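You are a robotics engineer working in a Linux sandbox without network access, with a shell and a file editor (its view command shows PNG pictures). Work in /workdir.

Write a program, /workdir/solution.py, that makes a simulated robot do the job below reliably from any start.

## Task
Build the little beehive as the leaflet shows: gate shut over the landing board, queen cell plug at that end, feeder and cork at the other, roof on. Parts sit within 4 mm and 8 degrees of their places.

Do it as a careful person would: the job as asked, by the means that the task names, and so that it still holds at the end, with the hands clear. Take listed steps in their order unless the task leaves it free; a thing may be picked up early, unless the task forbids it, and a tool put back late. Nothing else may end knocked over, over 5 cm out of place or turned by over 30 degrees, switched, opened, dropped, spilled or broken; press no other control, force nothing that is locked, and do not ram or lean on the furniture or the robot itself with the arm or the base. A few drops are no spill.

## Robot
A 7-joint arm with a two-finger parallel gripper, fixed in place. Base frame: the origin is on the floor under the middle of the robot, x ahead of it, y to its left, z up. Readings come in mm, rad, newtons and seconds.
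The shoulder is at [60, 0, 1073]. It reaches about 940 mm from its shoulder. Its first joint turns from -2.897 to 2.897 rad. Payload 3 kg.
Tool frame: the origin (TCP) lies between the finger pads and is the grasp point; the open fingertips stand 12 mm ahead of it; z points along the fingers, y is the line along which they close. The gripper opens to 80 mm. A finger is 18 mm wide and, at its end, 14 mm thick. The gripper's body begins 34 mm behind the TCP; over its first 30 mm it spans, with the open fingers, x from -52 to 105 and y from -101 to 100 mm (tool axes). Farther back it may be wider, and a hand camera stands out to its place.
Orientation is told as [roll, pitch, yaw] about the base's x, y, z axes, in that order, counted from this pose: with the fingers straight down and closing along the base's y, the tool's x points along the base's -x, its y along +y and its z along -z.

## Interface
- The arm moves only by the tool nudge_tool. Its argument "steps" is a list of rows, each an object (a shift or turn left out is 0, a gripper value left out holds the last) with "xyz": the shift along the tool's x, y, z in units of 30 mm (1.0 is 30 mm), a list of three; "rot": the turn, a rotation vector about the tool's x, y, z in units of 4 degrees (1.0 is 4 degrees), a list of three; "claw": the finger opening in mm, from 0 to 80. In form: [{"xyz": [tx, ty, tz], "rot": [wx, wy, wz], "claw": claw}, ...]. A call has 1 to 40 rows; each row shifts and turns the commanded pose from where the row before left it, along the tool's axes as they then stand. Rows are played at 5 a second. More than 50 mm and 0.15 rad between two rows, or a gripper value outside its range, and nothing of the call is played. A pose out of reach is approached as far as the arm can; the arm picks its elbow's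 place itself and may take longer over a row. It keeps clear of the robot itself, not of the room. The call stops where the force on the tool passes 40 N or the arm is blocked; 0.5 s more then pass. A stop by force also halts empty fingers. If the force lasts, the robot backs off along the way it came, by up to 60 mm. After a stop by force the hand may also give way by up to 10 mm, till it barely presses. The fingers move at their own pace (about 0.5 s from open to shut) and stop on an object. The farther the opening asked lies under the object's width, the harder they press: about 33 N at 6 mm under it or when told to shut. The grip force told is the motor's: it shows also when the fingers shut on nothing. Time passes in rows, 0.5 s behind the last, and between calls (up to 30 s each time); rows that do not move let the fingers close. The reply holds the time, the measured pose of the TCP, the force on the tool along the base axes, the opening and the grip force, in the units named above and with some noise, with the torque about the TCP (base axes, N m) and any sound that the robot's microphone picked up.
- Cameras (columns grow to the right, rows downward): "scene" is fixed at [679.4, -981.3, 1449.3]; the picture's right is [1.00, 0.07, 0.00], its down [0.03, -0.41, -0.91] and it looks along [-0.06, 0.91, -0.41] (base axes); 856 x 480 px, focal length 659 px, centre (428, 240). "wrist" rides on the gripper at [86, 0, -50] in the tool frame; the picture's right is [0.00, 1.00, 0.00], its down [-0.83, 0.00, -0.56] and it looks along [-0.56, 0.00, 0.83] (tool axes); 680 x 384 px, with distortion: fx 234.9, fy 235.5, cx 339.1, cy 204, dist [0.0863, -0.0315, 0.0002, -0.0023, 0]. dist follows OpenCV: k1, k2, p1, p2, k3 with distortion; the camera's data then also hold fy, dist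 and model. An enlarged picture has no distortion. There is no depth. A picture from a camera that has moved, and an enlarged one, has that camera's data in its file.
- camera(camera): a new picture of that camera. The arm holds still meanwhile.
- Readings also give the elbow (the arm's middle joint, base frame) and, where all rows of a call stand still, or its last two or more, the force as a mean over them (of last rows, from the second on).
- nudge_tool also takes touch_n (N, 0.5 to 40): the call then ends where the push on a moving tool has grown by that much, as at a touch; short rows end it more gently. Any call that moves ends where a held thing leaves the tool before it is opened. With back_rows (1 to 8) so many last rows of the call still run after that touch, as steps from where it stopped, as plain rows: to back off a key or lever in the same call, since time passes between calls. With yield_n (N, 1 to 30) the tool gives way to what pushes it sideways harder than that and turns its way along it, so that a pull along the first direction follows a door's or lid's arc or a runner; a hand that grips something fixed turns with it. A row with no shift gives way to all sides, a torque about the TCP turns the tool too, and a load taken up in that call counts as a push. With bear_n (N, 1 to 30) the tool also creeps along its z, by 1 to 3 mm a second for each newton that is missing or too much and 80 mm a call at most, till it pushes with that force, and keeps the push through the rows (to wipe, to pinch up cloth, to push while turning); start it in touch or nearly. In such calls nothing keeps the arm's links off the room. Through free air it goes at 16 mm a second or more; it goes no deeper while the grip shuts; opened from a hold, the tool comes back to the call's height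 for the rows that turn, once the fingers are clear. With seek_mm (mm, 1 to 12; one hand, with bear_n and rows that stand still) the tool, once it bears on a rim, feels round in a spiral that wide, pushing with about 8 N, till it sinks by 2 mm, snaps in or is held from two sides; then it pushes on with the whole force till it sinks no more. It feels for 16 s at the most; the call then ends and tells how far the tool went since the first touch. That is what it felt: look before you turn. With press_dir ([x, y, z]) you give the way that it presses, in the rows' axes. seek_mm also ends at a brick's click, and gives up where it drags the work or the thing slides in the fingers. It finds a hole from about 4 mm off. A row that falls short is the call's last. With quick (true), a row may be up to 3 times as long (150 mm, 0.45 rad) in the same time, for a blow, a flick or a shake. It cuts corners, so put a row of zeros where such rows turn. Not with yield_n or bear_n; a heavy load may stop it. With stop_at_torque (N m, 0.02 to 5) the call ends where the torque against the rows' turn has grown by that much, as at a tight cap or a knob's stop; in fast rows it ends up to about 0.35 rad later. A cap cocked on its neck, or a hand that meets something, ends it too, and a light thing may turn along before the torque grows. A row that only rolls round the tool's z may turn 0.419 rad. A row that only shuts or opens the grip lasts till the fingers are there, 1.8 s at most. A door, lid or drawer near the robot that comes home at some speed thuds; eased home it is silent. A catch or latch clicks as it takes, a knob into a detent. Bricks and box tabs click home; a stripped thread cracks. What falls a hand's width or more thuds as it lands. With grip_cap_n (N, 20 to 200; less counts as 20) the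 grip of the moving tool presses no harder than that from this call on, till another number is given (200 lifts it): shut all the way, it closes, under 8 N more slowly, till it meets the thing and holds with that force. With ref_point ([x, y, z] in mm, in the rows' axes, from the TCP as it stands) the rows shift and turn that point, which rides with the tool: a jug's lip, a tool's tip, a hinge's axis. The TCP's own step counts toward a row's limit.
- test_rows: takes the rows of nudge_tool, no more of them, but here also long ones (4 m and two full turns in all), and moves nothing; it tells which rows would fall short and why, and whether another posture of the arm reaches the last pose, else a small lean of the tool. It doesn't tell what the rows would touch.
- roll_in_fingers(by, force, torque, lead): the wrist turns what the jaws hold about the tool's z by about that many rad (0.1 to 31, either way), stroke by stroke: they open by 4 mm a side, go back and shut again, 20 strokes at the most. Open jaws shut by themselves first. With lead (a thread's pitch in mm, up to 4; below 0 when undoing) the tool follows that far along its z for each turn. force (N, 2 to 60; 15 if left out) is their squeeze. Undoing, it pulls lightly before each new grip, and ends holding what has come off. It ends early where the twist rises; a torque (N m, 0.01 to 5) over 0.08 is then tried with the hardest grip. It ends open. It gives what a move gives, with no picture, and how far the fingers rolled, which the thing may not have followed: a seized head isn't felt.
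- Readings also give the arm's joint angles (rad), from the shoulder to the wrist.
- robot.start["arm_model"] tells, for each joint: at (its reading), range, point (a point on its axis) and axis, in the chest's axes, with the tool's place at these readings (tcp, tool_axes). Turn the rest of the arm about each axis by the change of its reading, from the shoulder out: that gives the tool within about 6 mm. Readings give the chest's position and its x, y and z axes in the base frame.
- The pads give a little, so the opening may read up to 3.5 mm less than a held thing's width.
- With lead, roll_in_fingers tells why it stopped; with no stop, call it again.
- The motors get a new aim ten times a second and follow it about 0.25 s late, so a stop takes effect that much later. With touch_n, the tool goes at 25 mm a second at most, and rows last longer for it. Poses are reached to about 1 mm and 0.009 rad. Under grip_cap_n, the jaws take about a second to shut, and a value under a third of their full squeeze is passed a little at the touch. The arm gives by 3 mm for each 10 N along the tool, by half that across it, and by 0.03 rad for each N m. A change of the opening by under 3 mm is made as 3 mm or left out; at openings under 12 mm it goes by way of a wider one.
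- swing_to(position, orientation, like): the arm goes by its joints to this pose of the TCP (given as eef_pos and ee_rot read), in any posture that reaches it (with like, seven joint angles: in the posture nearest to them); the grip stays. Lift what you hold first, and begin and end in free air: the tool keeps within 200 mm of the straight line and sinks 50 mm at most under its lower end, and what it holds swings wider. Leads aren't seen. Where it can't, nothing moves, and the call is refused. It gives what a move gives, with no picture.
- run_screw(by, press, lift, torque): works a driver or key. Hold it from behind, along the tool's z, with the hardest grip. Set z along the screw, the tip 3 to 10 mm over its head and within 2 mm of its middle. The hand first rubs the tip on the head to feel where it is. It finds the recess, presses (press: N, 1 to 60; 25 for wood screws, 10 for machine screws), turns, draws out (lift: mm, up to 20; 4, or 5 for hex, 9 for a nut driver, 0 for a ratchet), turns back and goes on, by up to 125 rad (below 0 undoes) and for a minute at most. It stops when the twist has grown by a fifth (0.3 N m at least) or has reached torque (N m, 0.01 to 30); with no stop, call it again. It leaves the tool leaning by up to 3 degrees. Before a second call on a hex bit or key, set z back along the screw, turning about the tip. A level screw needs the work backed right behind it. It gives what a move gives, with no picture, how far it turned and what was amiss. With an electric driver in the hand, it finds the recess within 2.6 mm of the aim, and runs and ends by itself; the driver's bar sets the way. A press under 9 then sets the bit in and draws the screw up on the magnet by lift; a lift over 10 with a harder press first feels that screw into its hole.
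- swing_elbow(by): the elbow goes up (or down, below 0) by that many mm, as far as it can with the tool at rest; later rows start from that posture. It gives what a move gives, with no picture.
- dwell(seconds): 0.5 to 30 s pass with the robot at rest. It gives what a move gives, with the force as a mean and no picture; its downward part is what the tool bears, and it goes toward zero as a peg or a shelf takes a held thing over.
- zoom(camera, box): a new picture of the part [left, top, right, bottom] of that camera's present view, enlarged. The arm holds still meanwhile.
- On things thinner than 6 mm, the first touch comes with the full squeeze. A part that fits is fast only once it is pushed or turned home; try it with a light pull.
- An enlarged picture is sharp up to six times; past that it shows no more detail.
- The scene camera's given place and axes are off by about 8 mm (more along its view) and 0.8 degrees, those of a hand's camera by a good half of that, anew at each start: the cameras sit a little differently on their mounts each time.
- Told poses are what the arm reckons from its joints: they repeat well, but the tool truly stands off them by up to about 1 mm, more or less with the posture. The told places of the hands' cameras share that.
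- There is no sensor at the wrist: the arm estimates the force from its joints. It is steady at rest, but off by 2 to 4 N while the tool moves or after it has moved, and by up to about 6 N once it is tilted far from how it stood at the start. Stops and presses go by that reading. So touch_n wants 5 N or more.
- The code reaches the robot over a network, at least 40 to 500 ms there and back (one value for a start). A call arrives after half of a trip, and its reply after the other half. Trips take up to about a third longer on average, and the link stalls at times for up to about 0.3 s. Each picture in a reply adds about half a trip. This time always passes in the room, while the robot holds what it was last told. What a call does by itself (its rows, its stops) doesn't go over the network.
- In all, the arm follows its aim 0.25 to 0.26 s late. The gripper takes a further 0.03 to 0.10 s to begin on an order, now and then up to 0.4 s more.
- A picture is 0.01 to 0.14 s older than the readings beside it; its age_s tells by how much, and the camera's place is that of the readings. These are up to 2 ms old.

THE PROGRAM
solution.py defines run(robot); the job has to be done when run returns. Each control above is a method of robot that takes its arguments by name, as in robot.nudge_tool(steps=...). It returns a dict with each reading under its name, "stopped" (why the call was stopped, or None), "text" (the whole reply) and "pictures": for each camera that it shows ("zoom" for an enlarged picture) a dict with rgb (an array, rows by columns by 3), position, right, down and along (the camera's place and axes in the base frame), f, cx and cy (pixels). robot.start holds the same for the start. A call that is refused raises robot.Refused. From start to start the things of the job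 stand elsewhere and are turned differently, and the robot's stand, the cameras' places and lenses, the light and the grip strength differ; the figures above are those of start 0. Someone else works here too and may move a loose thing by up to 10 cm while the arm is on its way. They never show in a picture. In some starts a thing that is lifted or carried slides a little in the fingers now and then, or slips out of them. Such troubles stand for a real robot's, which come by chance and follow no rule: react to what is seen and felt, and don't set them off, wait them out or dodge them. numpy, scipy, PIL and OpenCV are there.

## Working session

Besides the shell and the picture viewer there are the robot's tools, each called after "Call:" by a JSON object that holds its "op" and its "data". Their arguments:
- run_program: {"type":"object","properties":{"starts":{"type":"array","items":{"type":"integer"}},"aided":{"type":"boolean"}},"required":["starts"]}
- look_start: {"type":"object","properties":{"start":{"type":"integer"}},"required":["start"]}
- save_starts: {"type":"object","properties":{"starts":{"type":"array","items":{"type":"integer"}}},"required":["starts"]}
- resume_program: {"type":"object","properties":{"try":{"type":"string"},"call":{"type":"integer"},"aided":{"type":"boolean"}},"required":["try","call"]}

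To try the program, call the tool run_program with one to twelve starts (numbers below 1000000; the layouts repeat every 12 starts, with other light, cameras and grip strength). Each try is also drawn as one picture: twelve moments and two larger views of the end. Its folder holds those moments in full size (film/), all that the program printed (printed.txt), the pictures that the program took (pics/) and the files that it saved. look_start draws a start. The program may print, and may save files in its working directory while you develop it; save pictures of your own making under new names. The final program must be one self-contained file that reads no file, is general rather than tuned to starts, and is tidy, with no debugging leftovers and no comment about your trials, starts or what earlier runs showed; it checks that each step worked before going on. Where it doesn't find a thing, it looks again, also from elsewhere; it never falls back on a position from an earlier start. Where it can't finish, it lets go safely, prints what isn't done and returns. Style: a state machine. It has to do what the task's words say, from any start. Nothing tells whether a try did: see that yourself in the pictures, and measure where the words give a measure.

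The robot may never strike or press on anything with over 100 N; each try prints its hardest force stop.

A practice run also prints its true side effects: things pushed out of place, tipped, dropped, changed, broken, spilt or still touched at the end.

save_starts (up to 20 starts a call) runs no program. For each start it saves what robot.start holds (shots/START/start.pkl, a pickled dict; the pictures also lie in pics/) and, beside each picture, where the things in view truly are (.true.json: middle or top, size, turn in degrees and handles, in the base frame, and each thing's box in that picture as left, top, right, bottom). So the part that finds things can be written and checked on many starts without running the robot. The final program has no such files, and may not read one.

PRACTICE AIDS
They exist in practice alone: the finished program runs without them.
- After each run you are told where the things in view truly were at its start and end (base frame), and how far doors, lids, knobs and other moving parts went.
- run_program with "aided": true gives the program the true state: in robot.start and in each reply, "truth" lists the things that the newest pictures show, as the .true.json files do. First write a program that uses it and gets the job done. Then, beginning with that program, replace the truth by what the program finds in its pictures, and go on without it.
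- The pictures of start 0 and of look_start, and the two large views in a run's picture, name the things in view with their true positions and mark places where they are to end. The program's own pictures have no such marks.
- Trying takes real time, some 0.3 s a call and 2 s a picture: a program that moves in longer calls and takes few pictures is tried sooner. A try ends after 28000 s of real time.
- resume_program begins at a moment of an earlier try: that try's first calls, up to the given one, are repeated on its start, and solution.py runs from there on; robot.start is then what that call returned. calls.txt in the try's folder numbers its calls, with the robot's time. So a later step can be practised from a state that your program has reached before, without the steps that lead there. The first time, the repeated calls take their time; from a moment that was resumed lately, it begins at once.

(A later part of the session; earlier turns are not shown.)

Call:
{"op": "run_program", "data": {"starts": [170,171,175,178,179,180,181,182,183,184,185,186]}}

```text
start 170: the program ran to its end; ended at 1762 s after 884 calls; force stops 0; side effects: none; picture: runs/042_start170/film.png
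truly, at the start (base frame, mm): hive floor middle [491.0, 392.0, 816.0], turned 125.0 degrees; notched side wall middle [315.0, 513.0, 790.0], turned -45.0 degrees; notched side wall middle [364.0, 562.0, 790.0], turned -45.0 degrees; blue end wall middle [414.0, 612.0, 804.0], turned -45.0 degrees; entrance wall middle [251.0, 449.0, 804.0], turned -45.0 degrees; wax frame middle [141.0, 587.0, 782.0], turned -45.0 degrees; wax frame middle [187.0, 633.0, 782.0], turned -45.0 degrees; wax frame middle [233.0, 679.0, 782.0], turned -45.0 degrees; red feeder middle [367.0, 839.0, 782.0], turned 175.0 degrees; entrance gate middle [410.0, 208.0, 745.0], turned -123.0 degrees; cover board middle [629.0, 274.0, 748.0], turned -144.0 degrees; cover board middle [680.0, 106.0, 748.0], turned 138.0 degrees; queen cell plug middle [497.0, 175.0, 750.0], turned 105.0 degrees; cork stopper middle [626.0, 74.0, 773.0], turned -45.0 degrees; hive roof middle [836.0, 241.0, 766.0], turned 42.0 degrees
truly, at the end (base frame, mm): hive floor middle [493.0, 393.0, 816.0], turned 125.0 degrees; notched side wall middle [520.0, 331.0, 814.0], turned -145.0 degrees; blue end wall middle [420.0, 341.0, 828.0], turned -55.0 degrees; cover board middle [456.0, 368.0, 864.0], turned -55.0 degrees; cover board middle [507.0, 401.0, 864.0], turned 125.0 degrees; hive roof middle [480.0, 386.0, 897.0], turned 125.0 degrees; leaflet middle [631.0, 637.0, 873.0], turned -55.0 degrees
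Setback: the arm did not arrive (stopped in row 4: the held thing left the tool; the commanded pose is now the measured one)
Setback: the feeder slipped out of the fingers
Setback: the arm did not arrive (stopped in row 4: the held thing left the tool; the commanded pose is now the measured one)
Setback: the feeder slipped out of the fingers
Setback: the cork is not at its place
The hive is built.

start 171: the program ran to its end; ended at 1078 s after 631 calls; force stops 0; side effects: none; picture: runs/042_start171/film.png
truly, at the start (base frame, mm): hive floor middle [593.0, 309.0, 816.0], turned -43.0 degrees; notched side wall middle [421.0, 407.0, 790.0], turned -45.0 degrees; notched side wall middle [470.0, 456.0, 790.0], turned -45.0 degrees; blue end wall middle [520.0, 506.0, 804.0], turned -45.0 degrees; entrance wall middle [357.0, 343.0, 804.0], turned -45.0 degrees; wax frame middle [247.0, 481.0, 782.0], turned -45.0 degrees; wax frame middle [293.0, 527.0, 782.0], turned -45.0 degrees; wax frame middle [339.0, 573.0, 782.0], turned -45.0 degrees; red feeder middle [521.0, 683.0, 782.0], turned -63.0 degrees; entrance gate middle [676.0, 123.0, 745.0], turned 54.0 degrees; cover board middle [780.0, 259.0, 748.0], turned 47.0 degrees; cover board middle [817.0, 43.0, 748.0], turned -52.0 degrees; queen cell plug middle [534.0, 156.0, 750.0], turned 77.0 degrees; cork stopper middle [732.0, -32.0, 773.0], turned -45.0 degrees; hive roof middle [917.0, 177.0, 766.0], turned -54.0 degrees
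truly, at the end (base frame, mm): hive floor middle [591.0, 308.0, 816.0], turned -43.0 degrees; notched side wall middle [649.0, 274.0, 814.0], turned -133.0 degrees; entrance wall middle [549.0, 261.0, 828.0], turned -43.0 degrees; entrance gate middle [540.0, 252.0, 809.0], turned -43.0 degrees; cover board middle [621.0, 341.0, 864.0], turned 137.0 degrees; cover board middle [581.0, 296.0, 864.0], turned -43.0 degrees; hive roof middle [601.0, 319.0, 897.0], turned -43.0 degrees; leaflet middle [817.0, 549.0, 873.0], turned -43.0 degrees
Setback: the arm did not arrive (stopped in row 5: the held thing left the tool; the commanded pose is now the measured one)
Setback: the roof slipped out of the fingers
Setback: the arm did not arrive (stopped in row 7: the held thing left the tool; the commanded pose is now the measured one)
Setback: the roof slipped out of the fingers
The hive is built.

start 175: the program ran to its end; ended at 1023 s after 599 calls; force stops 0; side effects: none; picture: runs/042_start175/film.png
truly, at the start (base frame, mm): hive floor middle [576.0, 298.0, 816.0], turned -61.0 degrees; notched side wall middle [421.0, 407.0, 790.0], turned -45.0 degrees; notched side wall middle [470.0, 456.0, 790.0], turned -45.0 degrees; blue end wall middle [520.0, 506.0, 804.0], turned -45.0 degrees; entrance wall middle [357.0, 343.0, 804.0], turned -45.0 degrees; wax frame middle [247.0, 481.0, 782.0], turned -45.0 degrees; wax frame middle [293.0, 527.0, 782.0], turned -45.0 degrees; wax frame middle [339.0, 573.0, 782.0], turned -45.0 degrees; red feeder middle [420.0, 707.0, 782.0], turned -109.0 degrees; entrance gate middle [433.0, 188.0, 745.0], turned -115.0 degrees; cover board middle [708.0, 199.0, 748.0], turned 47.0 degrees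; cover board middle [754.0, 49.0, 748.0], turned -58.0 degrees; queen cell plug middle [560.0, 97.0, 750.0], turned -119.0 degrees; cork stopper middle [732.0, -32.0, 773.0], turned -45.0 degrees; hive roof middle [907.0, 164.0, 766.0], turned 156.0 degrees
truly, at the end (base frame, mm): hive floor middle [617.0, 340.0, 816.0], turned -60.0 degrees; notched side wall middle [663.0, 291.0, 814.0], turned -150.0 degrees; entrance gate middle [552.0, 303.0, 809.0], turned -60.0 degrees; cover board middle [655.0, 362.0, 864.0], turned 120.0 degrees; cover board middle [604.0, 333.0, 864.0], turned -60.0 degrees; hive roof middle [631.0, 349.0, 897.0], turned -60.0 degrees; leaflet middle [763.0, 546.0, 873.0], turned -31.0 degrees
Setback: the hive is not where it was
The hive is built.

start 178: the program ran to its end; ended at 1246 s after 634 calls; force stops 0; side effects: none; picture: runs/042_start178/film.png
truly, at the start (base frame, mm): hive floor middle [618.0, 310.0, 816.0], turned -44.0 degrees; notched side wall middle [456.0, 442.0, 790.0], turned -45.0 degrees; notched side wall middle [506.0, 491.0, 790.0], turned -45.0 degrees; blue end wall middle [555.0, 541.0, 804.0], turned -45.0 degrees; entrance wall middle [392.0, 378.0, 804.0], turned -45.0 degrees; wax frame middle [283.0, 516.0, 782.0], turned -45.0 degrees; wax frame middle [329.0, 562.0, 782.0], turned -45.0 degrees; wax frame middle [375.0, 608.0, 782.0], turned -45.0 degrees; red feeder middle [543.0, 712.0, 782.0], turned -143.0 degrees; entrance gate middle [511.0, 184.0, 745.0], turned -64.0 degrees; cover board middle [765.0, 247.0, 748.0], turned 48.0 degrees; cover board middle [799.0, 79.0, 748.0], turned -45.0 degrees; queen cell plug middle [645.0, 98.0, 750.0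], turned 123.0 degrees; cork stopper middle [767.0, 4.0, 773.0], turned -45.0 degrees; hive roof middle [922.0, 180.0, 766.0], turned 47.0 degrees
truly, at the end (base frame, mm): hive floor middle [652.0, 378.0, 816.0], turned -42.0 degrees; notched side wall middle [711.0, 344.0, 814.0], turned -132.0 degrees; entrance wall middle [610.0, 331.0, 828.0], turned -42.0 degrees; entrance gate middle [602.0, 322.0, 809.0], turned -42.0 degrees; cover board middle [682.0, 410.0, 864.0], turned 138.0 degrees; cover board middle [642.0, 367.0, 864.0], turned -42.0 degrees; hive roof middle [662.0, 389.0, 897.0], turned 138.0 degrees; leaflet middle [884.0, 548.0, 873.0], turned -48.0 degrees
Setback: the hive is not where it was
The hive is built.

start 179: the program ran to its end; ended at 1049 s after 652 calls; force stops 2, the hardest at 40 N; side effects: none; picture: runs/042_start179/film.png
truly, at the start (base frame, mm): hive floor middle [491.0, 423.0, 816.0], turned 128.0 degrees; notched side wall middle [350.0, 548.0, 790.0], turned -45.0 degrees; notched side wall middle [400.0, 598.0, 790.0], turned -45.0 degrees; blue end wall middle [449.0, 647.0, 804.0], turned -45.0 degrees; entrance wall middle [286.0, 484.0, 804.0], turned -45.0 degrees; wax frame middle [177.0, 622.0, 782.0], turned -45.0 degrees; wax frame middle [223.0, 668.0, 782.0], turned -45.0 degrees; wax frame middle [269.0, 714.0, 782.0], turned -45.0 degrees; red feeder middle [398.0, 769.0, 782.0], turned 137.0 degrees; entrance gate middle [576.0, 292.0, 745.0], turned 117.0 degrees; cover board middle [696.0, 382.0, 748.0], turned 48.0 degrees; cover board middle [723.0, 175.0, 748.0], turned -45.0 degrees; queen cell plug middle [578.0, 191.0, 750.0], turned -31.0 degrees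; cork stopper middle [661.0, 110.0, 773.0], turned -45.0 degrees; hive roof middle [913.0, 274.0, 766.0], turned 87.0 degrees
truly, at the end (base frame, mm): hive floor middle [495.0, 425.0, 816.0], turned 128.0 degrees; notched side wall middle [524.0, 365.0, 814.0], turned -141.0 degrees; blue end wall middle [425.0, 370.0, 828.0], turned -52.0 degrees; entrance gate middle [554.0, 472.0, 809.0], turned 128.0 degrees; cover board middle [461.0, 398.0, 864.0], turned 129.0 degrees; cover board middle [507.0, 434.0, 864.0], turned -52.0 degrees; hive roof middle [482.0, 415.0, 897.0], turned 129.0 degrees; leaflet middle [714.0, 706.0, 873.0], turned -49.0 degrees
The hive is built.

start 180: the program ran to its end; ended at 1317 s after 658 calls; force stops 0; side effects: none; picture: runs/042_start180/film.png
truly, at the start (base frame, mm): hive floor middle [561.0, 330.0, 816.0], turned 138.0 degrees; notched side wall middle [385.0, 442.0, 790.0], turned -45.0 degrees; notched side wall middle [435.0, 491.0, 790.0], turned -45.0 degrees; blue end wall middle [484.0, 541.0, 804.0], turned -45.0 degrees; entrance wall middle [322.0, 378.0, 804.0], turned -45.0 degrees; wax frame middle [212.0, 516.0, 782.0], turned -45.0 degrees; wax frame middle [258.0, 562.0, 782.0], turned -45.0 degrees; wax frame middle [304.0, 608.0, 782.0], turned -45.0 degrees; red feeder middle [578.0, 576.0, 782.0], turned 152.0 degrees; entrance gate middle [546.0, 170.0, 758.0], turned 125.0 degrees; cover board middle [752.0, 325.0, 748.0], turned 49.0 degrees; cover board middle [733.0, 103.0, 748.0], turned -43.0 degrees; queen cell plug middle [624.0, 75.0, 750.0], turned 152.0 degrees; cork stopper middle [697.0, 4.0, 773.0], turned -45.0 degrees; hive roof middle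 [891.0, 187.0, 766.0], turned -114.0 degrees
truly, at the end (base frame, mm): hive floor middle [565.0, 333.0, 816.0], turned 139.0 degrees; notched side wall middle [605.0, 278.0, 814.0], turned -131.0 degrees; blue end wall middle [506.0, 266.0, 828.0], turned -41.0 degrees; cover board middle [537.0, 301.0, 864.0], turned 139.0 degrees; cover board middle [575.0, 345.0, 864.0], turned -41.0 degrees; hive roof middle [555.0, 322.0, 897.0], turned -41.0 degrees; leaflet middle [789.0, 600.0, 873.0], turned -50.0 degrees
Setback: the arm did not arrive (stopped in row 5: the held thing left the tool; the commanded pose is now the measured one)
Setback: the first side wall slipped out of the fingers
Setback: the arm did not arrive (stopped in row 8: the held thing left the tool; the commanded pose is now the measured one)
Setback: the second cover slipped out of the fingers
The hive is built.

start 181: the program ran to its end; ended at 929 s after 564 calls; force stops 0; side effects: none; picture: runs/042_start181/film.png
truly, at the start (base frame, mm): hive floor middle [546.0, 502.0, 816.0], turned 133.0 degrees; notched side wall middle [315.0, 513.0, 790.0], turned -45.0 degrees; notched side wall middle [364.0, 562.0, 790.0], turned -45.0 degrees; blue end wall middle [414.0, 612.0, 804.0], turned -45.0 degrees; entrance wall middle [251.0, 449.0, 804.0], turned -45.0 degrees; wax frame middle [141.0, 587.0, 782.0], turned -45.0 degrees; wax frame middle [187.0, 633.0, 782.0], turned -45.0 degrees; wax frame middle [233.0, 679.0, 782.0], turned -45.0 degrees; red feeder middle [361.0, 796.0, 782.0], turned 46.0 degrees; entrance gate middle [422.0, 303.0, 745.0], turned 102.0 degrees; cover board middle [604.0, 321.0, 748.0], turned 12.0 degrees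; cover board middle [713.0, 121.0, 748.0], turned -25.0 degrees; queen cell plug middle [504.0, 255.0, 750.0], turned -117.0 degrees; cork stopper middle [626.0, 74.0, 773.0], turned -45.0 degrees; hive roof middle [890.0, 319.0, 766.0], turned -120.0 degrees
truly, at the end (base frame, mm): hive floor middle [550.0, 505.0, 816.0], turned 133.0 degrees; notched side wall middle [584.0, 447.0, 814.0], turned 43.0 degrees; blue end wall middle [485.0, 444.0, 828.0], turned -47.0 degrees; cover board middle [562.0, 516.0, 864.0], turned 133.0 degrees; cover board middle [519.0, 475.0, 864.0], turned 132.0 degrees; hive roof middle [541.0, 495.0, 897.0], turned -47.0 degrees; leaflet middle [716.0, 677.0, 873.0], turned -41.0 degrees
The hive is built.

start 182: the program ran to its end; ended at 976 s after 626 calls; force stops 0; side effects: none; picture: runs/042_start182/film.png
truly, at the start (base frame, mm): hive floor middle [491.0, 392.0, 816.0], turned 125.0 degrees; notched side wall middle [315.0, 513.0, 790.0], turned -45.0 degrees; notched side wall middle [364.0, 562.0, 790.0], turned -45.0 degrees; blue end wall middle [414.0, 612.0, 804.0], turned -45.0 degrees; entrance wall middle [251.0, 449.0, 804.0], turned -45.0 degrees; wax frame middle [141.0, 587.0, 782.0], turned -45.0 degrees; wax frame middle [187.0, 633.0, 782.0], turned -45.0 degrees; wax frame middle [233.0, 679.0, 782.0], turned -45.0 degrees; red feeder middle [367.0, 839.0, 782.0], turned 175.0 degrees; entrance gate middle [410.0, 208.0, 745.0], turned -123.0 degrees; cover board middle [629.0, 274.0, 748.0], turned -144.0 degrees; cover board middle [680.0, 106.0, 748.0], turned 138.0 degrees; queen cell plug middle [497.0, 175.0, 750.0], turned 105.0 degrees; cork stopper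 middle [626.0, 74.0, 773.0], turned -45.0 degrees; hive roof middle [836.0, 241.0, 766.0], turned 42.0 degrees
truly, at the end (base frame, mm): hive floor middle [495.0, 394.0, 816.0], turned 126.0 degrees; notched side wall middle [521.0, 332.0, 814.0], turned -144.0 degrees; blue end wall middle [422.0, 343.0, 828.0], turned -55.0 degrees; cover board middle [460.0, 370.0, 864.0], turned -55.0 degrees; cover board middle [507.0, 403.0, 864.0], turned 126.0 degrees; hive roof middle [482.0, 386.0, 897.0], turned 125.0 degrees; leaflet middle [631.0, 637.0, 873.0], turned -55.0 degrees
The hive is built.

start 183: the program ran to its end; ended at 1091 s after 567 calls; force stops 1, the hardest at 40 N; side effects: none; picture: runs/042_start183/film.png
truly, at the start (base frame, mm): hive floor middle [593.0, 309.0, 816.0], turned -43.0 degrees; notched side wall middle [421.0, 407.0, 790.0], turned -45.0 degrees; notched side wall middle [470.0, 456.0, 790.0], turned -45.0 degrees; blue end wall middle [520.0, 506.0, 804.0], turned -45.0 degrees; entrance wall middle [357.0, 343.0, 804.0], turned -45.0 degrees; wax frame middle [247.0, 481.0, 782.0], turned -45.0 degrees; wax frame middle [293.0, 527.0, 782.0], turned -45.0 degrees; wax frame middle [339.0, 573.0, 782.0], turned -45.0 degrees; red feeder middle [521.0, 683.0, 782.0], turned -63.0 degrees; entrance gate middle [676.0, 123.0, 745.0], turned 54.0 degrees; cover board middle [780.0, 259.0, 748.0], turned 47.0 degrees; cover board middle [817.0, 43.0, 748.0], turned -52.0 degrees; queen cell plug middle [534.0, 156.0, 750.0], turned 77.0 degrees; cork stopper middle [732.0, -32.0, 773.0], turned -45.0 degrees; hive roof middle [917.0, 177.0, 766.0], turned -54.0 degrees
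truly, at the end (base frame, mm): hive floor middle [592.0, 307.0, 816.0], turned -43.0 degrees; notched side wall middle [650.0, 272.0, 814.0], turned -133.0 degrees; entrance wall middle [549.0, 261.0, 828.0], turned -43.0 degrees; entrance gate middle [540.0, 252.0, 809.0], turned -43.0 degrees; cover board middle [622.0, 339.0, 864.0], turned 137.0 degrees; cover board middle [581.0, 296.0, 864.0], turned -43.0 degrees; hive roof middle [602.0, 318.0, 897.0], turned -43.0 degrees; leaflet middle [817.0, 549.0, 873.0], turned -43.0 degrees
The hive is built.

start 184: the program ran to its end; ended at 1258 s after 682 calls; force stops 0; side effects: none; picture: runs/042_start184/film.png
truly, at the start (base frame, mm): hive floor middle [522.0, 311.0, 816.0], turned -43.0 degrees; notched side wall middle [385.0, 442.0, 790.0], turned -45.0 degrees; notched side wall middle [435.0, 491.0, 790.0], turned -45.0 degrees; blue end wall middle [484.0, 541.0, 804.0], turned -45.0 degrees; entrance wall middle [322.0, 378.0, 804.0], turned -45.0 degrees; wax frame middle [212.0, 516.0, 782.0], turned -45.0 degrees; wax frame middle [258.0, 562.0, 782.0], turned -45.0 degrees; wax frame middle [304.0, 608.0, 782.0], turned -45.0 degrees; red feeder middle [389.0, 726.0, 782.0], turned 120.0 degrees; entrance gate middle [552.0, 142.0, 785.0], turned -45.0 degrees; cover board middle [693.0, 244.0, 748.0], turned 40.0 degrees; cover board middle [758.0, 42.0, 748.0], turned -37.0 degrees; queen cell plug middle [578.0, 189.0, 750.0], turned -175.0 degrees; cork stopper middle [697.0, 4.0, 773.0], turned -45.0 degrees; hive roof middle [924.0, 161.0, 766.0], turned -60.0 degrees
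truly, at the end (base frame, mm): hive floor middle [522.0, 309.0, 816.0], turned -43.0 degrees; notched side wall middle [580.0, 275.0, 814.0], turned -133.0 degrees; entrance wall middle [479.0, 263.0, 828.0], turned -43.0 degrees; entrance gate middle [471.0, 254.0, 809.0], turned -43.0 degrees; cover board middle [512.0, 297.0, 864.0], turned 137.0 degrees; cover board middle [552.0, 340.0, 864.0], turned 136.0 degrees; hive roof middle [533.0, 319.0, 897.0], turned -44.0 degrees; leaflet middle [766.0, 556.0, 873.0], turned -55.0 degrees
Setback: the arm did not arrive (stopped in row 4: the held thing left the tool; the commanded pose is now the measured one)
Setback: the first side wall slipped out of the fingers
Setback: the arm did not arrive (stopped in row 11: the held thing left the tool; the commanded pose is now the measured one)
Setback: the second cover slipped out of the fingers
The hive is built.

start 185: the program ran to its end; ended at 1418 s after 668 calls; force stops 0; side effects: none; picture: runs/042_start185/film.png
truly, at the start (base frame, mm): hive floor middle [471.0, 363.0, 816.0], turned -46.0 degrees; notched side wall middle [350.0, 477.0, 790.0], turned -45.0 degrees; notched side wall middle [400.0, 527.0, 790.0], turned -45.0 degrees; blue end wall middle [449.0, 576.0, 804.0], turned -45.0 degrees; entrance wall middle [286.0, 414.0, 804.0], turned -45.0 degrees; wax frame middle [177.0, 552.0, 782.0], turned -45.0 degrees; wax frame middle [223.0, 598.0, 782.0], turned -45.0 degrees; wax frame middle [269.0, 643.0, 782.0], turned -45.0 degrees; red feeder middle [381.0, 735.0, 782.0], turned -171.0 degrees; entrance gate middle [589.0, 206.0, 745.0], turned 115.0 degrees; cover board middle [630.0, 315.0, 748.0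], turned 58.0 degrees; cover board middle [688.0, 156.0, 748.0], turned -45.0 degrees; queen cell plug middle [575.0, 85.0, 750.0], turned -136.0 degrees; cork stopper middle [661.0, 39.0, 773.0], turned -45.0 degrees; hive roof middle [905.0, 221.0, 766.0], turned 21.0 degrees
truly, at the end (base frame, mm): hive floor middle [471.0, 363.0, 816.0], turned -47.0 degrees; notched side wall middle [527.0, 325.0, 814.0], turned -137.0 degrees; entrance wall middle [424.0, 320.0, 828.0], turned -47.0 degrees; entrance gate middle [415.0, 312.0, 809.0], turned -47.0 degrees; cover board middle [504.0, 394.0, 864.0], turned 133.0 degrees; cover board middle [460.0, 352.0, 864.0], turned -47.0 degrees; hive roof middle [482.0, 373.0, 897.0], turned 134.0 degrees; leaflet middle [678.0, 597.0, 873.0], turned -43.0 degrees
Setback: the fingers missed the queen cell plug
The hive is built.

start 186: the program ran to its end; ended at 1173 s after 626 calls; force stops 0; side effects: none; picture: runs/042_start186/film.png
truly, at the start (base frame, mm): hive floor middle [538.0, 376.0, 816.0], turned -39.0 degrees; notched side wall middle [385.0, 513.0, 790.0], turned -45.0 degrees; notched side wall middle [435.0, 562.0, 790.0], turned -45.0 degrees; blue end wall middle [484.0, 612.0, 804.0], turned -45.0 degrees; entrance wall middle [322.0, 449.0, 804.0], turned -45.0 degrees; wax frame middle [212.0, 587.0, 782.0], turned -45.0 degrees; wax frame middle [258.0, 633.0, 782.0], turned -45.0 degrees; wax frame middle [304.0, 679.0, 782.0], turned -45.0 degrees; red feeder middle [400.0, 771.0, 782.0], turned -179.0 degrees; entrance gate middle [449.0, 237.0, 745.0], turned 88.0 degrees; cover board middle [674.0, 297.0, 748.0], turned 48.0 degrees; cover board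 middle [762.0, 104.0, 748.0], turned -45.0 degrees; queen cell plug middle [609.0, 148.0, 750.0], turned -95.0 degrees; cork stopper middle [697.0, 74.0, 773.0], turned -45.0 degrees; hive roof middle [851.0, 246.0, 766.0], turned 45.0 degrees
truly, at the end (base frame, mm): hive floor middle [537.0, 375.0, 816.0], turned -40.0 degrees; notched side wall middle [597.0, 344.0, 814.0], turned -130.0 degrees; entrance wall middle [497.0, 326.0, 828.0], turned -40.0 degrees; entrance gate middle [489.0, 317.0, 809.0], turned -40.0 degrees; cover board middle [566.0, 410.0, 864.0], turned 140.0 degrees; cover board middle [528.0, 364.0, 864.0], turned 140.0 degrees; hive roof middle [546.0, 387.0, 897.0], turned 140.0 degrees
The hive is built.
```

```bash
cd /workdir; cat dev/inner.py; echo ----; grep -n -i "cork" runs/042_start170/log.txt | tail -30; tail -40 runs/042_start170/log.txt | cut -c1-200
```

```text
# python3 dev/inner.py RUN "x,y,yaw" ... : for each try, the check pictures of the feeder and of the cork
import sys,glob,json,numpy as np,cv2
from PIL import Image
run=sys.argv[1]; dirs=sorted(glob.glob('/workdir/runs/%s_*'%run)); tiles=[[],[]]
for d,spec in zip(dirs,sys.argv[2:]):
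    x,y,yaw=map(float,spec.split(','));c,s=np.cos(np.radians(yaw)),np.sin(np.radians(yaw))
    at=lambda v,z:np.array([x-s*(v+15),y+c*(v+15),740+z])
    cams=[(f,json.load(open(f))) for f in sorted(glob.glob(d+'/pics/*_zoom.json'))]
    def aimed(p,lo,hi):
        out=[]
        for f,j in cams:
            R=np.array([j['right'],j['down'],j['along']]);q=R@(p-j['position']);w,h=Image.open(f[:-4]+'png').size
            if lo<q[2]<hi and np.hypot(q[0],q[1])<14: out.append((f,np.hypot(q[0],q[1])))
        return out
    def kind(f,p):
        j=json.load(open(f));R=np.array([j['right'],j['down'],j['along']]);q=R@(p-j['position']);u=q[:2]/q[2]*j['f']+(j['cx'],j['cy'])
        im=np.array(Image.open(f[:-4]+'png').convert('RGB'));r=int(j['f']*85/q[2])
        return cv2.resize(cv2.getRectSubPix(im,(2*r,2*r),(float(u[0]),float(u[1]))),(250,250),interpolation=cv2.INTER_AREA)
    last=lambda L,n:[f for f,_ in L if int(f.split('/')[-1][:3])<n]
    cork=aimed(at(29.3,134),170,330); n=max(int(f.split('/')[-1][:3]) for f,_ in cork)
    cork=[f for f,e in cork if e<9][-1:] or [cork[-1][0]]
    feeder=aimed(at(45,80),220,360); feeder=[f for f,e in feeder if e<9][-1:] or [feeder[-1][0]]
    for k,(f,p) in enumerate(((feeder[0],at(0,115)),(cork[0],at(0,135)))):
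        t=kind(f,p);cv2.putText(t,d[-3:]+' '+f.split('/')[-1][:3],(3,14),0,.5,(255,255,255),2);tiles[k].append(t)
for k in (0,1):
    T=tiles[k]+[np.zeros((250,250,3),'u1')]*(-len(tiles[k])%6)
    tiles[k]=np.vstack([np.hstack(T[i:i+6]) for i in range(0,len(T),6)])
Image.fromarray(np.vstack(tiles)).save('/tmp/m.png')
----
599:[673 1862s] STATE insert cork
636:[694 1886s] STATE release cork
637:[697 1891s] STATE check cork
640:[702 1898s] SETBACK  the cork is not at its place
641:[702 1898s] STATE recover cork
642:[715 1934s]   refind cork [461. 368. 876.] (np.float64(0.78), array([470., 394., 882.]), array([0.  , 1.  , 0.04]))
643:[731 1999s]   refind cork [635.  75. 774.] (np.float64(0.59), array([635.,  50., 753.]), array([0., 0., 1.]))
644:[741 2034s]   refind cork [589. 121. 774.] (np.float64(0.39), array([561., 125., 752.]), array([-0.  ,  0.01,  1.  ]))
649:[752 2074s]   refind cork [376. 561. 771.] (np.float64(0.25), array([319., 582., 748.]), array([-0.  ,  1.  ,  0.02]))
656:[783 2174s]   refind cork [634.  51. 752.] (0.62, array([635.,  49., 752.]), array([0., 0., 1.]))
665:[796 2215s]   refind cork [228. 613. 768.] (0.23, array([263., 584., 749.]), array([-0.,  1., -0.]))
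666:[796 2215s]   refound cork [470. 394. 882.] up [0.   1.   0.04]
667:[796 2215s] STATE locate cork
668:[801 2230s]   sight cork 0.82 [ 0.05  0.3  -0.01  0.16 -0.07  0.05]
669:[801 2230s] STATE plan cork
671:[802 2242s] STATE grasp cork
672:[805 2246s]   sight cork 0.74 [ 0.15  0.71  0.73 -0.19 -0.26 -0.1 ]
675:[810 2253s] STATE carry cork
676:[811 2258s] STATE insert cork
684:[816 2264s] STATE release cork
685:[819 2266s] STATE locate cork
688:[825 2274s]   sight cork 0.8 [-0.67 -0.93 -2.47 -1.08  2.61  0.02]
689:[825 2274s] STATE plan cork
691:[826 2275s] STATE grasp cork
692:[830 2277s]   sight cork 0.83 [ 0.01 -0.31  0.4   0.24 -0.62 -0.  ]
695:[835 2282s] STATE carry cork
703:[842 2296s] STATE insert cork
717:[851 2306s] STATE release cork
718:[854 2308s] STATE check cork
721:[859 2316s] STATE choose cork
[846 2299s]   anchor 0.94 [457.59 367.12 124.99]
[846 2299s]   line 45 miss [0.34 0.19] [-0.35  0.23  0.6  -0.7  -0.19  0.01]
[848 2302s]   in hand 0.93 [ 0.08 -0.57 -0.51  0.23 -1.71  0.16]
[848 2302s]   anchor 0.97 [457.2  367.12 125.02]
[848 2302s]   line 24 miss [0.46 0.37] [ 0.44  0.26 -0.5   0.62  0.1  -0.28]
[850 2303s]   in hand 0.93 [ 0.1  -0.6  -0.52  0.07 -1.71  0.02]
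[850 2304s]   anchor 0.98 [457.35 367.19 125.  ]
[850 2304s]   line 24 miss [0.18 0.3 ] [ 0.13  0.26 -0.22 -0.06 -0.07  0.45]
[851 2306s]   down [0. 0. 0.] height 0.1 [0.8 2.8 0.6]
[851 2306s] STATE release cork
[854 2308s] STATE check cork
[859 2315s]   confirm hive 0.7 [ 0.69 -0.11  0.05]
[859 2316s]   measure [0.86 0.8  0.83 0.76 0.83 0.76 0.41 0.77] [-0.32  0.97 -0.12] 0.3
[859 2316s] STATE choose cork
[859 2316s] CHECKPOINT 859 13 table 740.6
[859 2316s] STATE locate roof
[859 2316s] STATE plan roof
[860 2317s]   route hold [  0.     0.    45.11   0.   168.     0.  ] tool polar [ 17.13 812.63 785.69   0.09  -0.19  24.82] berth hive [ 42.28 569.72 915.61   0.21  -0.03  82.78]
[860 2317s] STATE grasp roof
[863 2324s]   sight roof 1.18 [-0.6   0.65 -0.3  -0.15 -0.33 -0.07]
[866 2327s]   gap 15.9 squeeze 30.9
[868 2330s]   in hand 0.86 [ 0.86 -0.55  0.53  0.19  0.18  0.05]
[868 2330s] STATE carry roof
[869 2337s]   elbow [-0.19  0.3   0.9   2.13 -0.04  0.8  -1.47] [ 43. -53.  -8.]
[870 2338s]   elbow [ 0.02  0.25  0.69  2.13  0.08  0.8  -1.54] [ 29. -35.  -3.]
[870 2338s] STATE insert roof
[872 2340s]   in hand 0.83 [ 0.86 -0.58  0.62  0.22  0.19  0.08]
[872 2340s]   line 45 miss [1.94 0.42] [-1.88  0.34 -0.02 -0.17  0.09 -0.04]
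[874 2343s]   in hand 0.82 [ 0.86 -0.58  0.62  0.22  0.2   0.08]
[874 2343s]   line 45 miss [0.3 0.7] [-0.22  0.61  0.49 -0.18  0.11 -0.05]
[875 2349s]   stop: stopped in row 14: the force on the tool changed by as much as was asked; the commanded pose now lies on the row's line, as far along as the tool got [ 0.3  0.4 -0.3]
[875 2349s]   off [ 42.35 568.48 913.4    0.21  -0.03  82.78] [-1.55 -1.5  -2.84 -0.12 -0.26  0.06] [239.  58. 112.] [ 0.06  0.34  0.65  2.15  0.02  0.7  -1.51]
[875 2349s]   down [0. 0. 0.] height 0.1 [ 0.3  0.4 -0.3]
[875 2349s] STATE release roof
[878 2352s] STATE check roof
[883 2357s]   confirm hive 0.79 [ 2.08  0.08 -0.04]
[883 2357s]   measure [1.17 1.1  1.14 1.07] [ 0.1  -0.07 -0.35] 0.2
[883 2357s] STATE choose roof
[883 2357s] CHECKPOINT 883 14 table 740.6
[883 2357s] STATE finish None
```

```bash
cd /workdir; sed -n 590,645p runs/042_start170/log.txt | cut -c1-220; python3 dev/inner.py 042 493,393,125 591,308,-43 617,340,-60 652,378,-42 495,425,128 565,333,139 550,505,133 495,394,126 592,307,-43 522,309,-43 471,363,-47 537,375,-40
```

```text
[661 1842s]   sight cork 0.88 [-0.29  0.43 -1.12  0.31 -0.29 -1.31]
[661 1842s] STATE plan cork
[662 1846s]   route hold [  0.     0.    15.   -90.   155.88   0.  ] tool polar [  7.36 570.54 785.56  -0.    -0.01   5.21] berth cover [ 42.63 540.99 886.86  -0.     0.    22.36]
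[662 1846s] STATE grasp cork
[665 1849s]   sight cork 0.89 [-0.41 -0.61 -0.2  -0.04 -0.15  0.4 ]
[668 1852s]   gap 19.6 squeeze 31.1
[670 1855s]   in hand 0.83 [-0.56 -0.67  0.65 -0.44  0.56 -0.08]
[670 1855s] STATE carry cork
[672 1861s]   confirm hive 0.77 [ 0.18 -0.01 -0.01]
[673 1862s] STATE insert cork
[675 1864s]   SLID
[675 1864s]   in hand 0.23 [  6.02   0.64   4.49  -0.14 -10.76  -0.23]
[675 1864s]   anchor 0.81 [457.67 366.36 124.89]
[675 1864s]   line 50 miss [2.39 1.66] [-2.64 -2.14 -4.81  9.48 -5.27  0.26]
[677 1866s]   in hand 0.25 [  2.5    0.08   4.59   0.14 -12.51  -0.27]
[677 1866s]   anchor 0.85 [458.16 366.63 124.94]
[677 1866s]   line 50 miss [2.08 2.34] [ 1.74  1.88 -1.27  3.18 -2.25  0.22]
[679 1868s]   in hand 0.18 [  7.93  -0.32   2.97  -0.14 -10.17  -0.21]
[679 1868s]   anchor 0.84 [457.97 366.57 124.92]
[679 1868s]   line 50 miss [1.3  4.09] [-1.25 -3.99  1.97 -0.63  0.29  0.15]
[681 1870s]   in hand 0.12 [ 6.78  1.07  3.7  -0.14 -9.99 -0.06]
[681 1870s]   anchor 0.83 [458.1  366.47 124.95]
[681 1870s]   line 50 miss [1.35 0.12] [-1.31  0.13 -0.54 -0.27  0.3  -0.04]
[683 1872s]   in hand 0.21 [  3.11   0.39   2.95   0.13 -10.53  -0.29]
[683 1872s]   anchor 0.85 [458.13 366.48 124.93]
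[683 1872s]   line 50 miss [2.3  3.06] [ 2.26  3.03 -0.52  0.05 -0.18  0.22]
[685 1875s]   SLID
[685 1875s]   in hand 0.29 [16.99  0.5  -3.6  -0.01 -8.59 -0.46]
[685 1875s]   anchor 0.83 [458.1  366.79 124.92]
[685 1875s]   line 14 miss [ 6.76 11.28] [ -6.63 -11.05   9.34  -1.52   0.93  -0.09]
[687 1877s]   in hand 0.19 [17.63  0.37 -3.79 -0.08 -9.63 -0.58]
[687 1877s]   anchor 0.80 [457.89 366.77 124.93]
[687 1877s]   line 14 miss [1.66 2.43] [-1.66 -2.45  3.05  0.4  -0.1  -0.02]
[689 1879s]   in hand 0.16 [17.05  0.59 -3.67  0.18 -8.56 -0.24]
[689 1879s]   anchor 0.81 [457.98 366.54 124.94]
[689 1879s]   line 14 miss [0.23 1.27] [-0.18 -1.15  0.36 -0.69  0.21 -0.33]
[691 1881s]   in hand 0.20 [16.44  0.18 -2.43 -0.28 -7.47 -0.62]
[691 1881s]   anchor 0.81 [457.92 366.76 124.93]
[691 1881s]   line 14 miss [0.36 0.41] [ 0.38 -0.25 -0.92 -0.88  1.13  0.53]
[693 1883s]   SLID
[693 1883s]   in hand 0.27 [  7.38  -0.73   2.44   0.26 -14.79  -0.89]
[693 1883s]   anchor 0.81 [458.03 366.51 124.95]
[693 1883s]   line 14 miss [6.53 9.06] [ 5.96  8.25 -6.61  5.61 -3.82  0.42]
[694 1886s]   stop: stopped in row 7: the force on the tool changed by as much as was asked; the commanded pose now lies on the row's line, as far along as the tool got [-1.1  1.2  1.4]
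[694 1886s]   off [ 43.25 556.07 884.66  -0.06   0.13  21.18] [-0.43 -0.13 -1.31  0.04 -0.07  0.01] [222.  66. 137.] [ 0.78  0.35 -0.01  2.09 -0.07  0.84 -0.3 ]
[694 1886s]   down [0. 0. 0.] height -1.8 [-1.1  1.2  1.4]
[694 1886s] STATE release cork
[697 1891s] STATE check cork
[702 1897s]   confirm hive 0.66 [ 0.13  0.02 -0.03]
[702 1898s]   measure [0.24 0.14 0.21 0.12 0.19 0.12 0.18 0.13] [-0.35 -3.37  0.61] 0.2
[702 1898s] SETBACK  the cork is not at its place
[702 1898s] STATE recover cork
[715 1934s]   refind cork [461. 368. 876.] (np.float64(0.78), array([470., 394., 882.]), array([0.  , 1.  , 0.04]))
[731 1999s]   refind cork [635.  75. 774.] (np.float64(0.59), array([635.,  50., 753.]), array([0., 0., 1.]))
[741 2034s]   refind cork [589. 121. 774.] (np.float64(0.39), array([561., 125., 752.]), array([-0.  ,  0.01,  1.  ]))
[745 2049s]   elbow [ 0.78  0.69  0.34  1.59 -0.24  1.12  0.14] [ 39. -22.  -5.]
```

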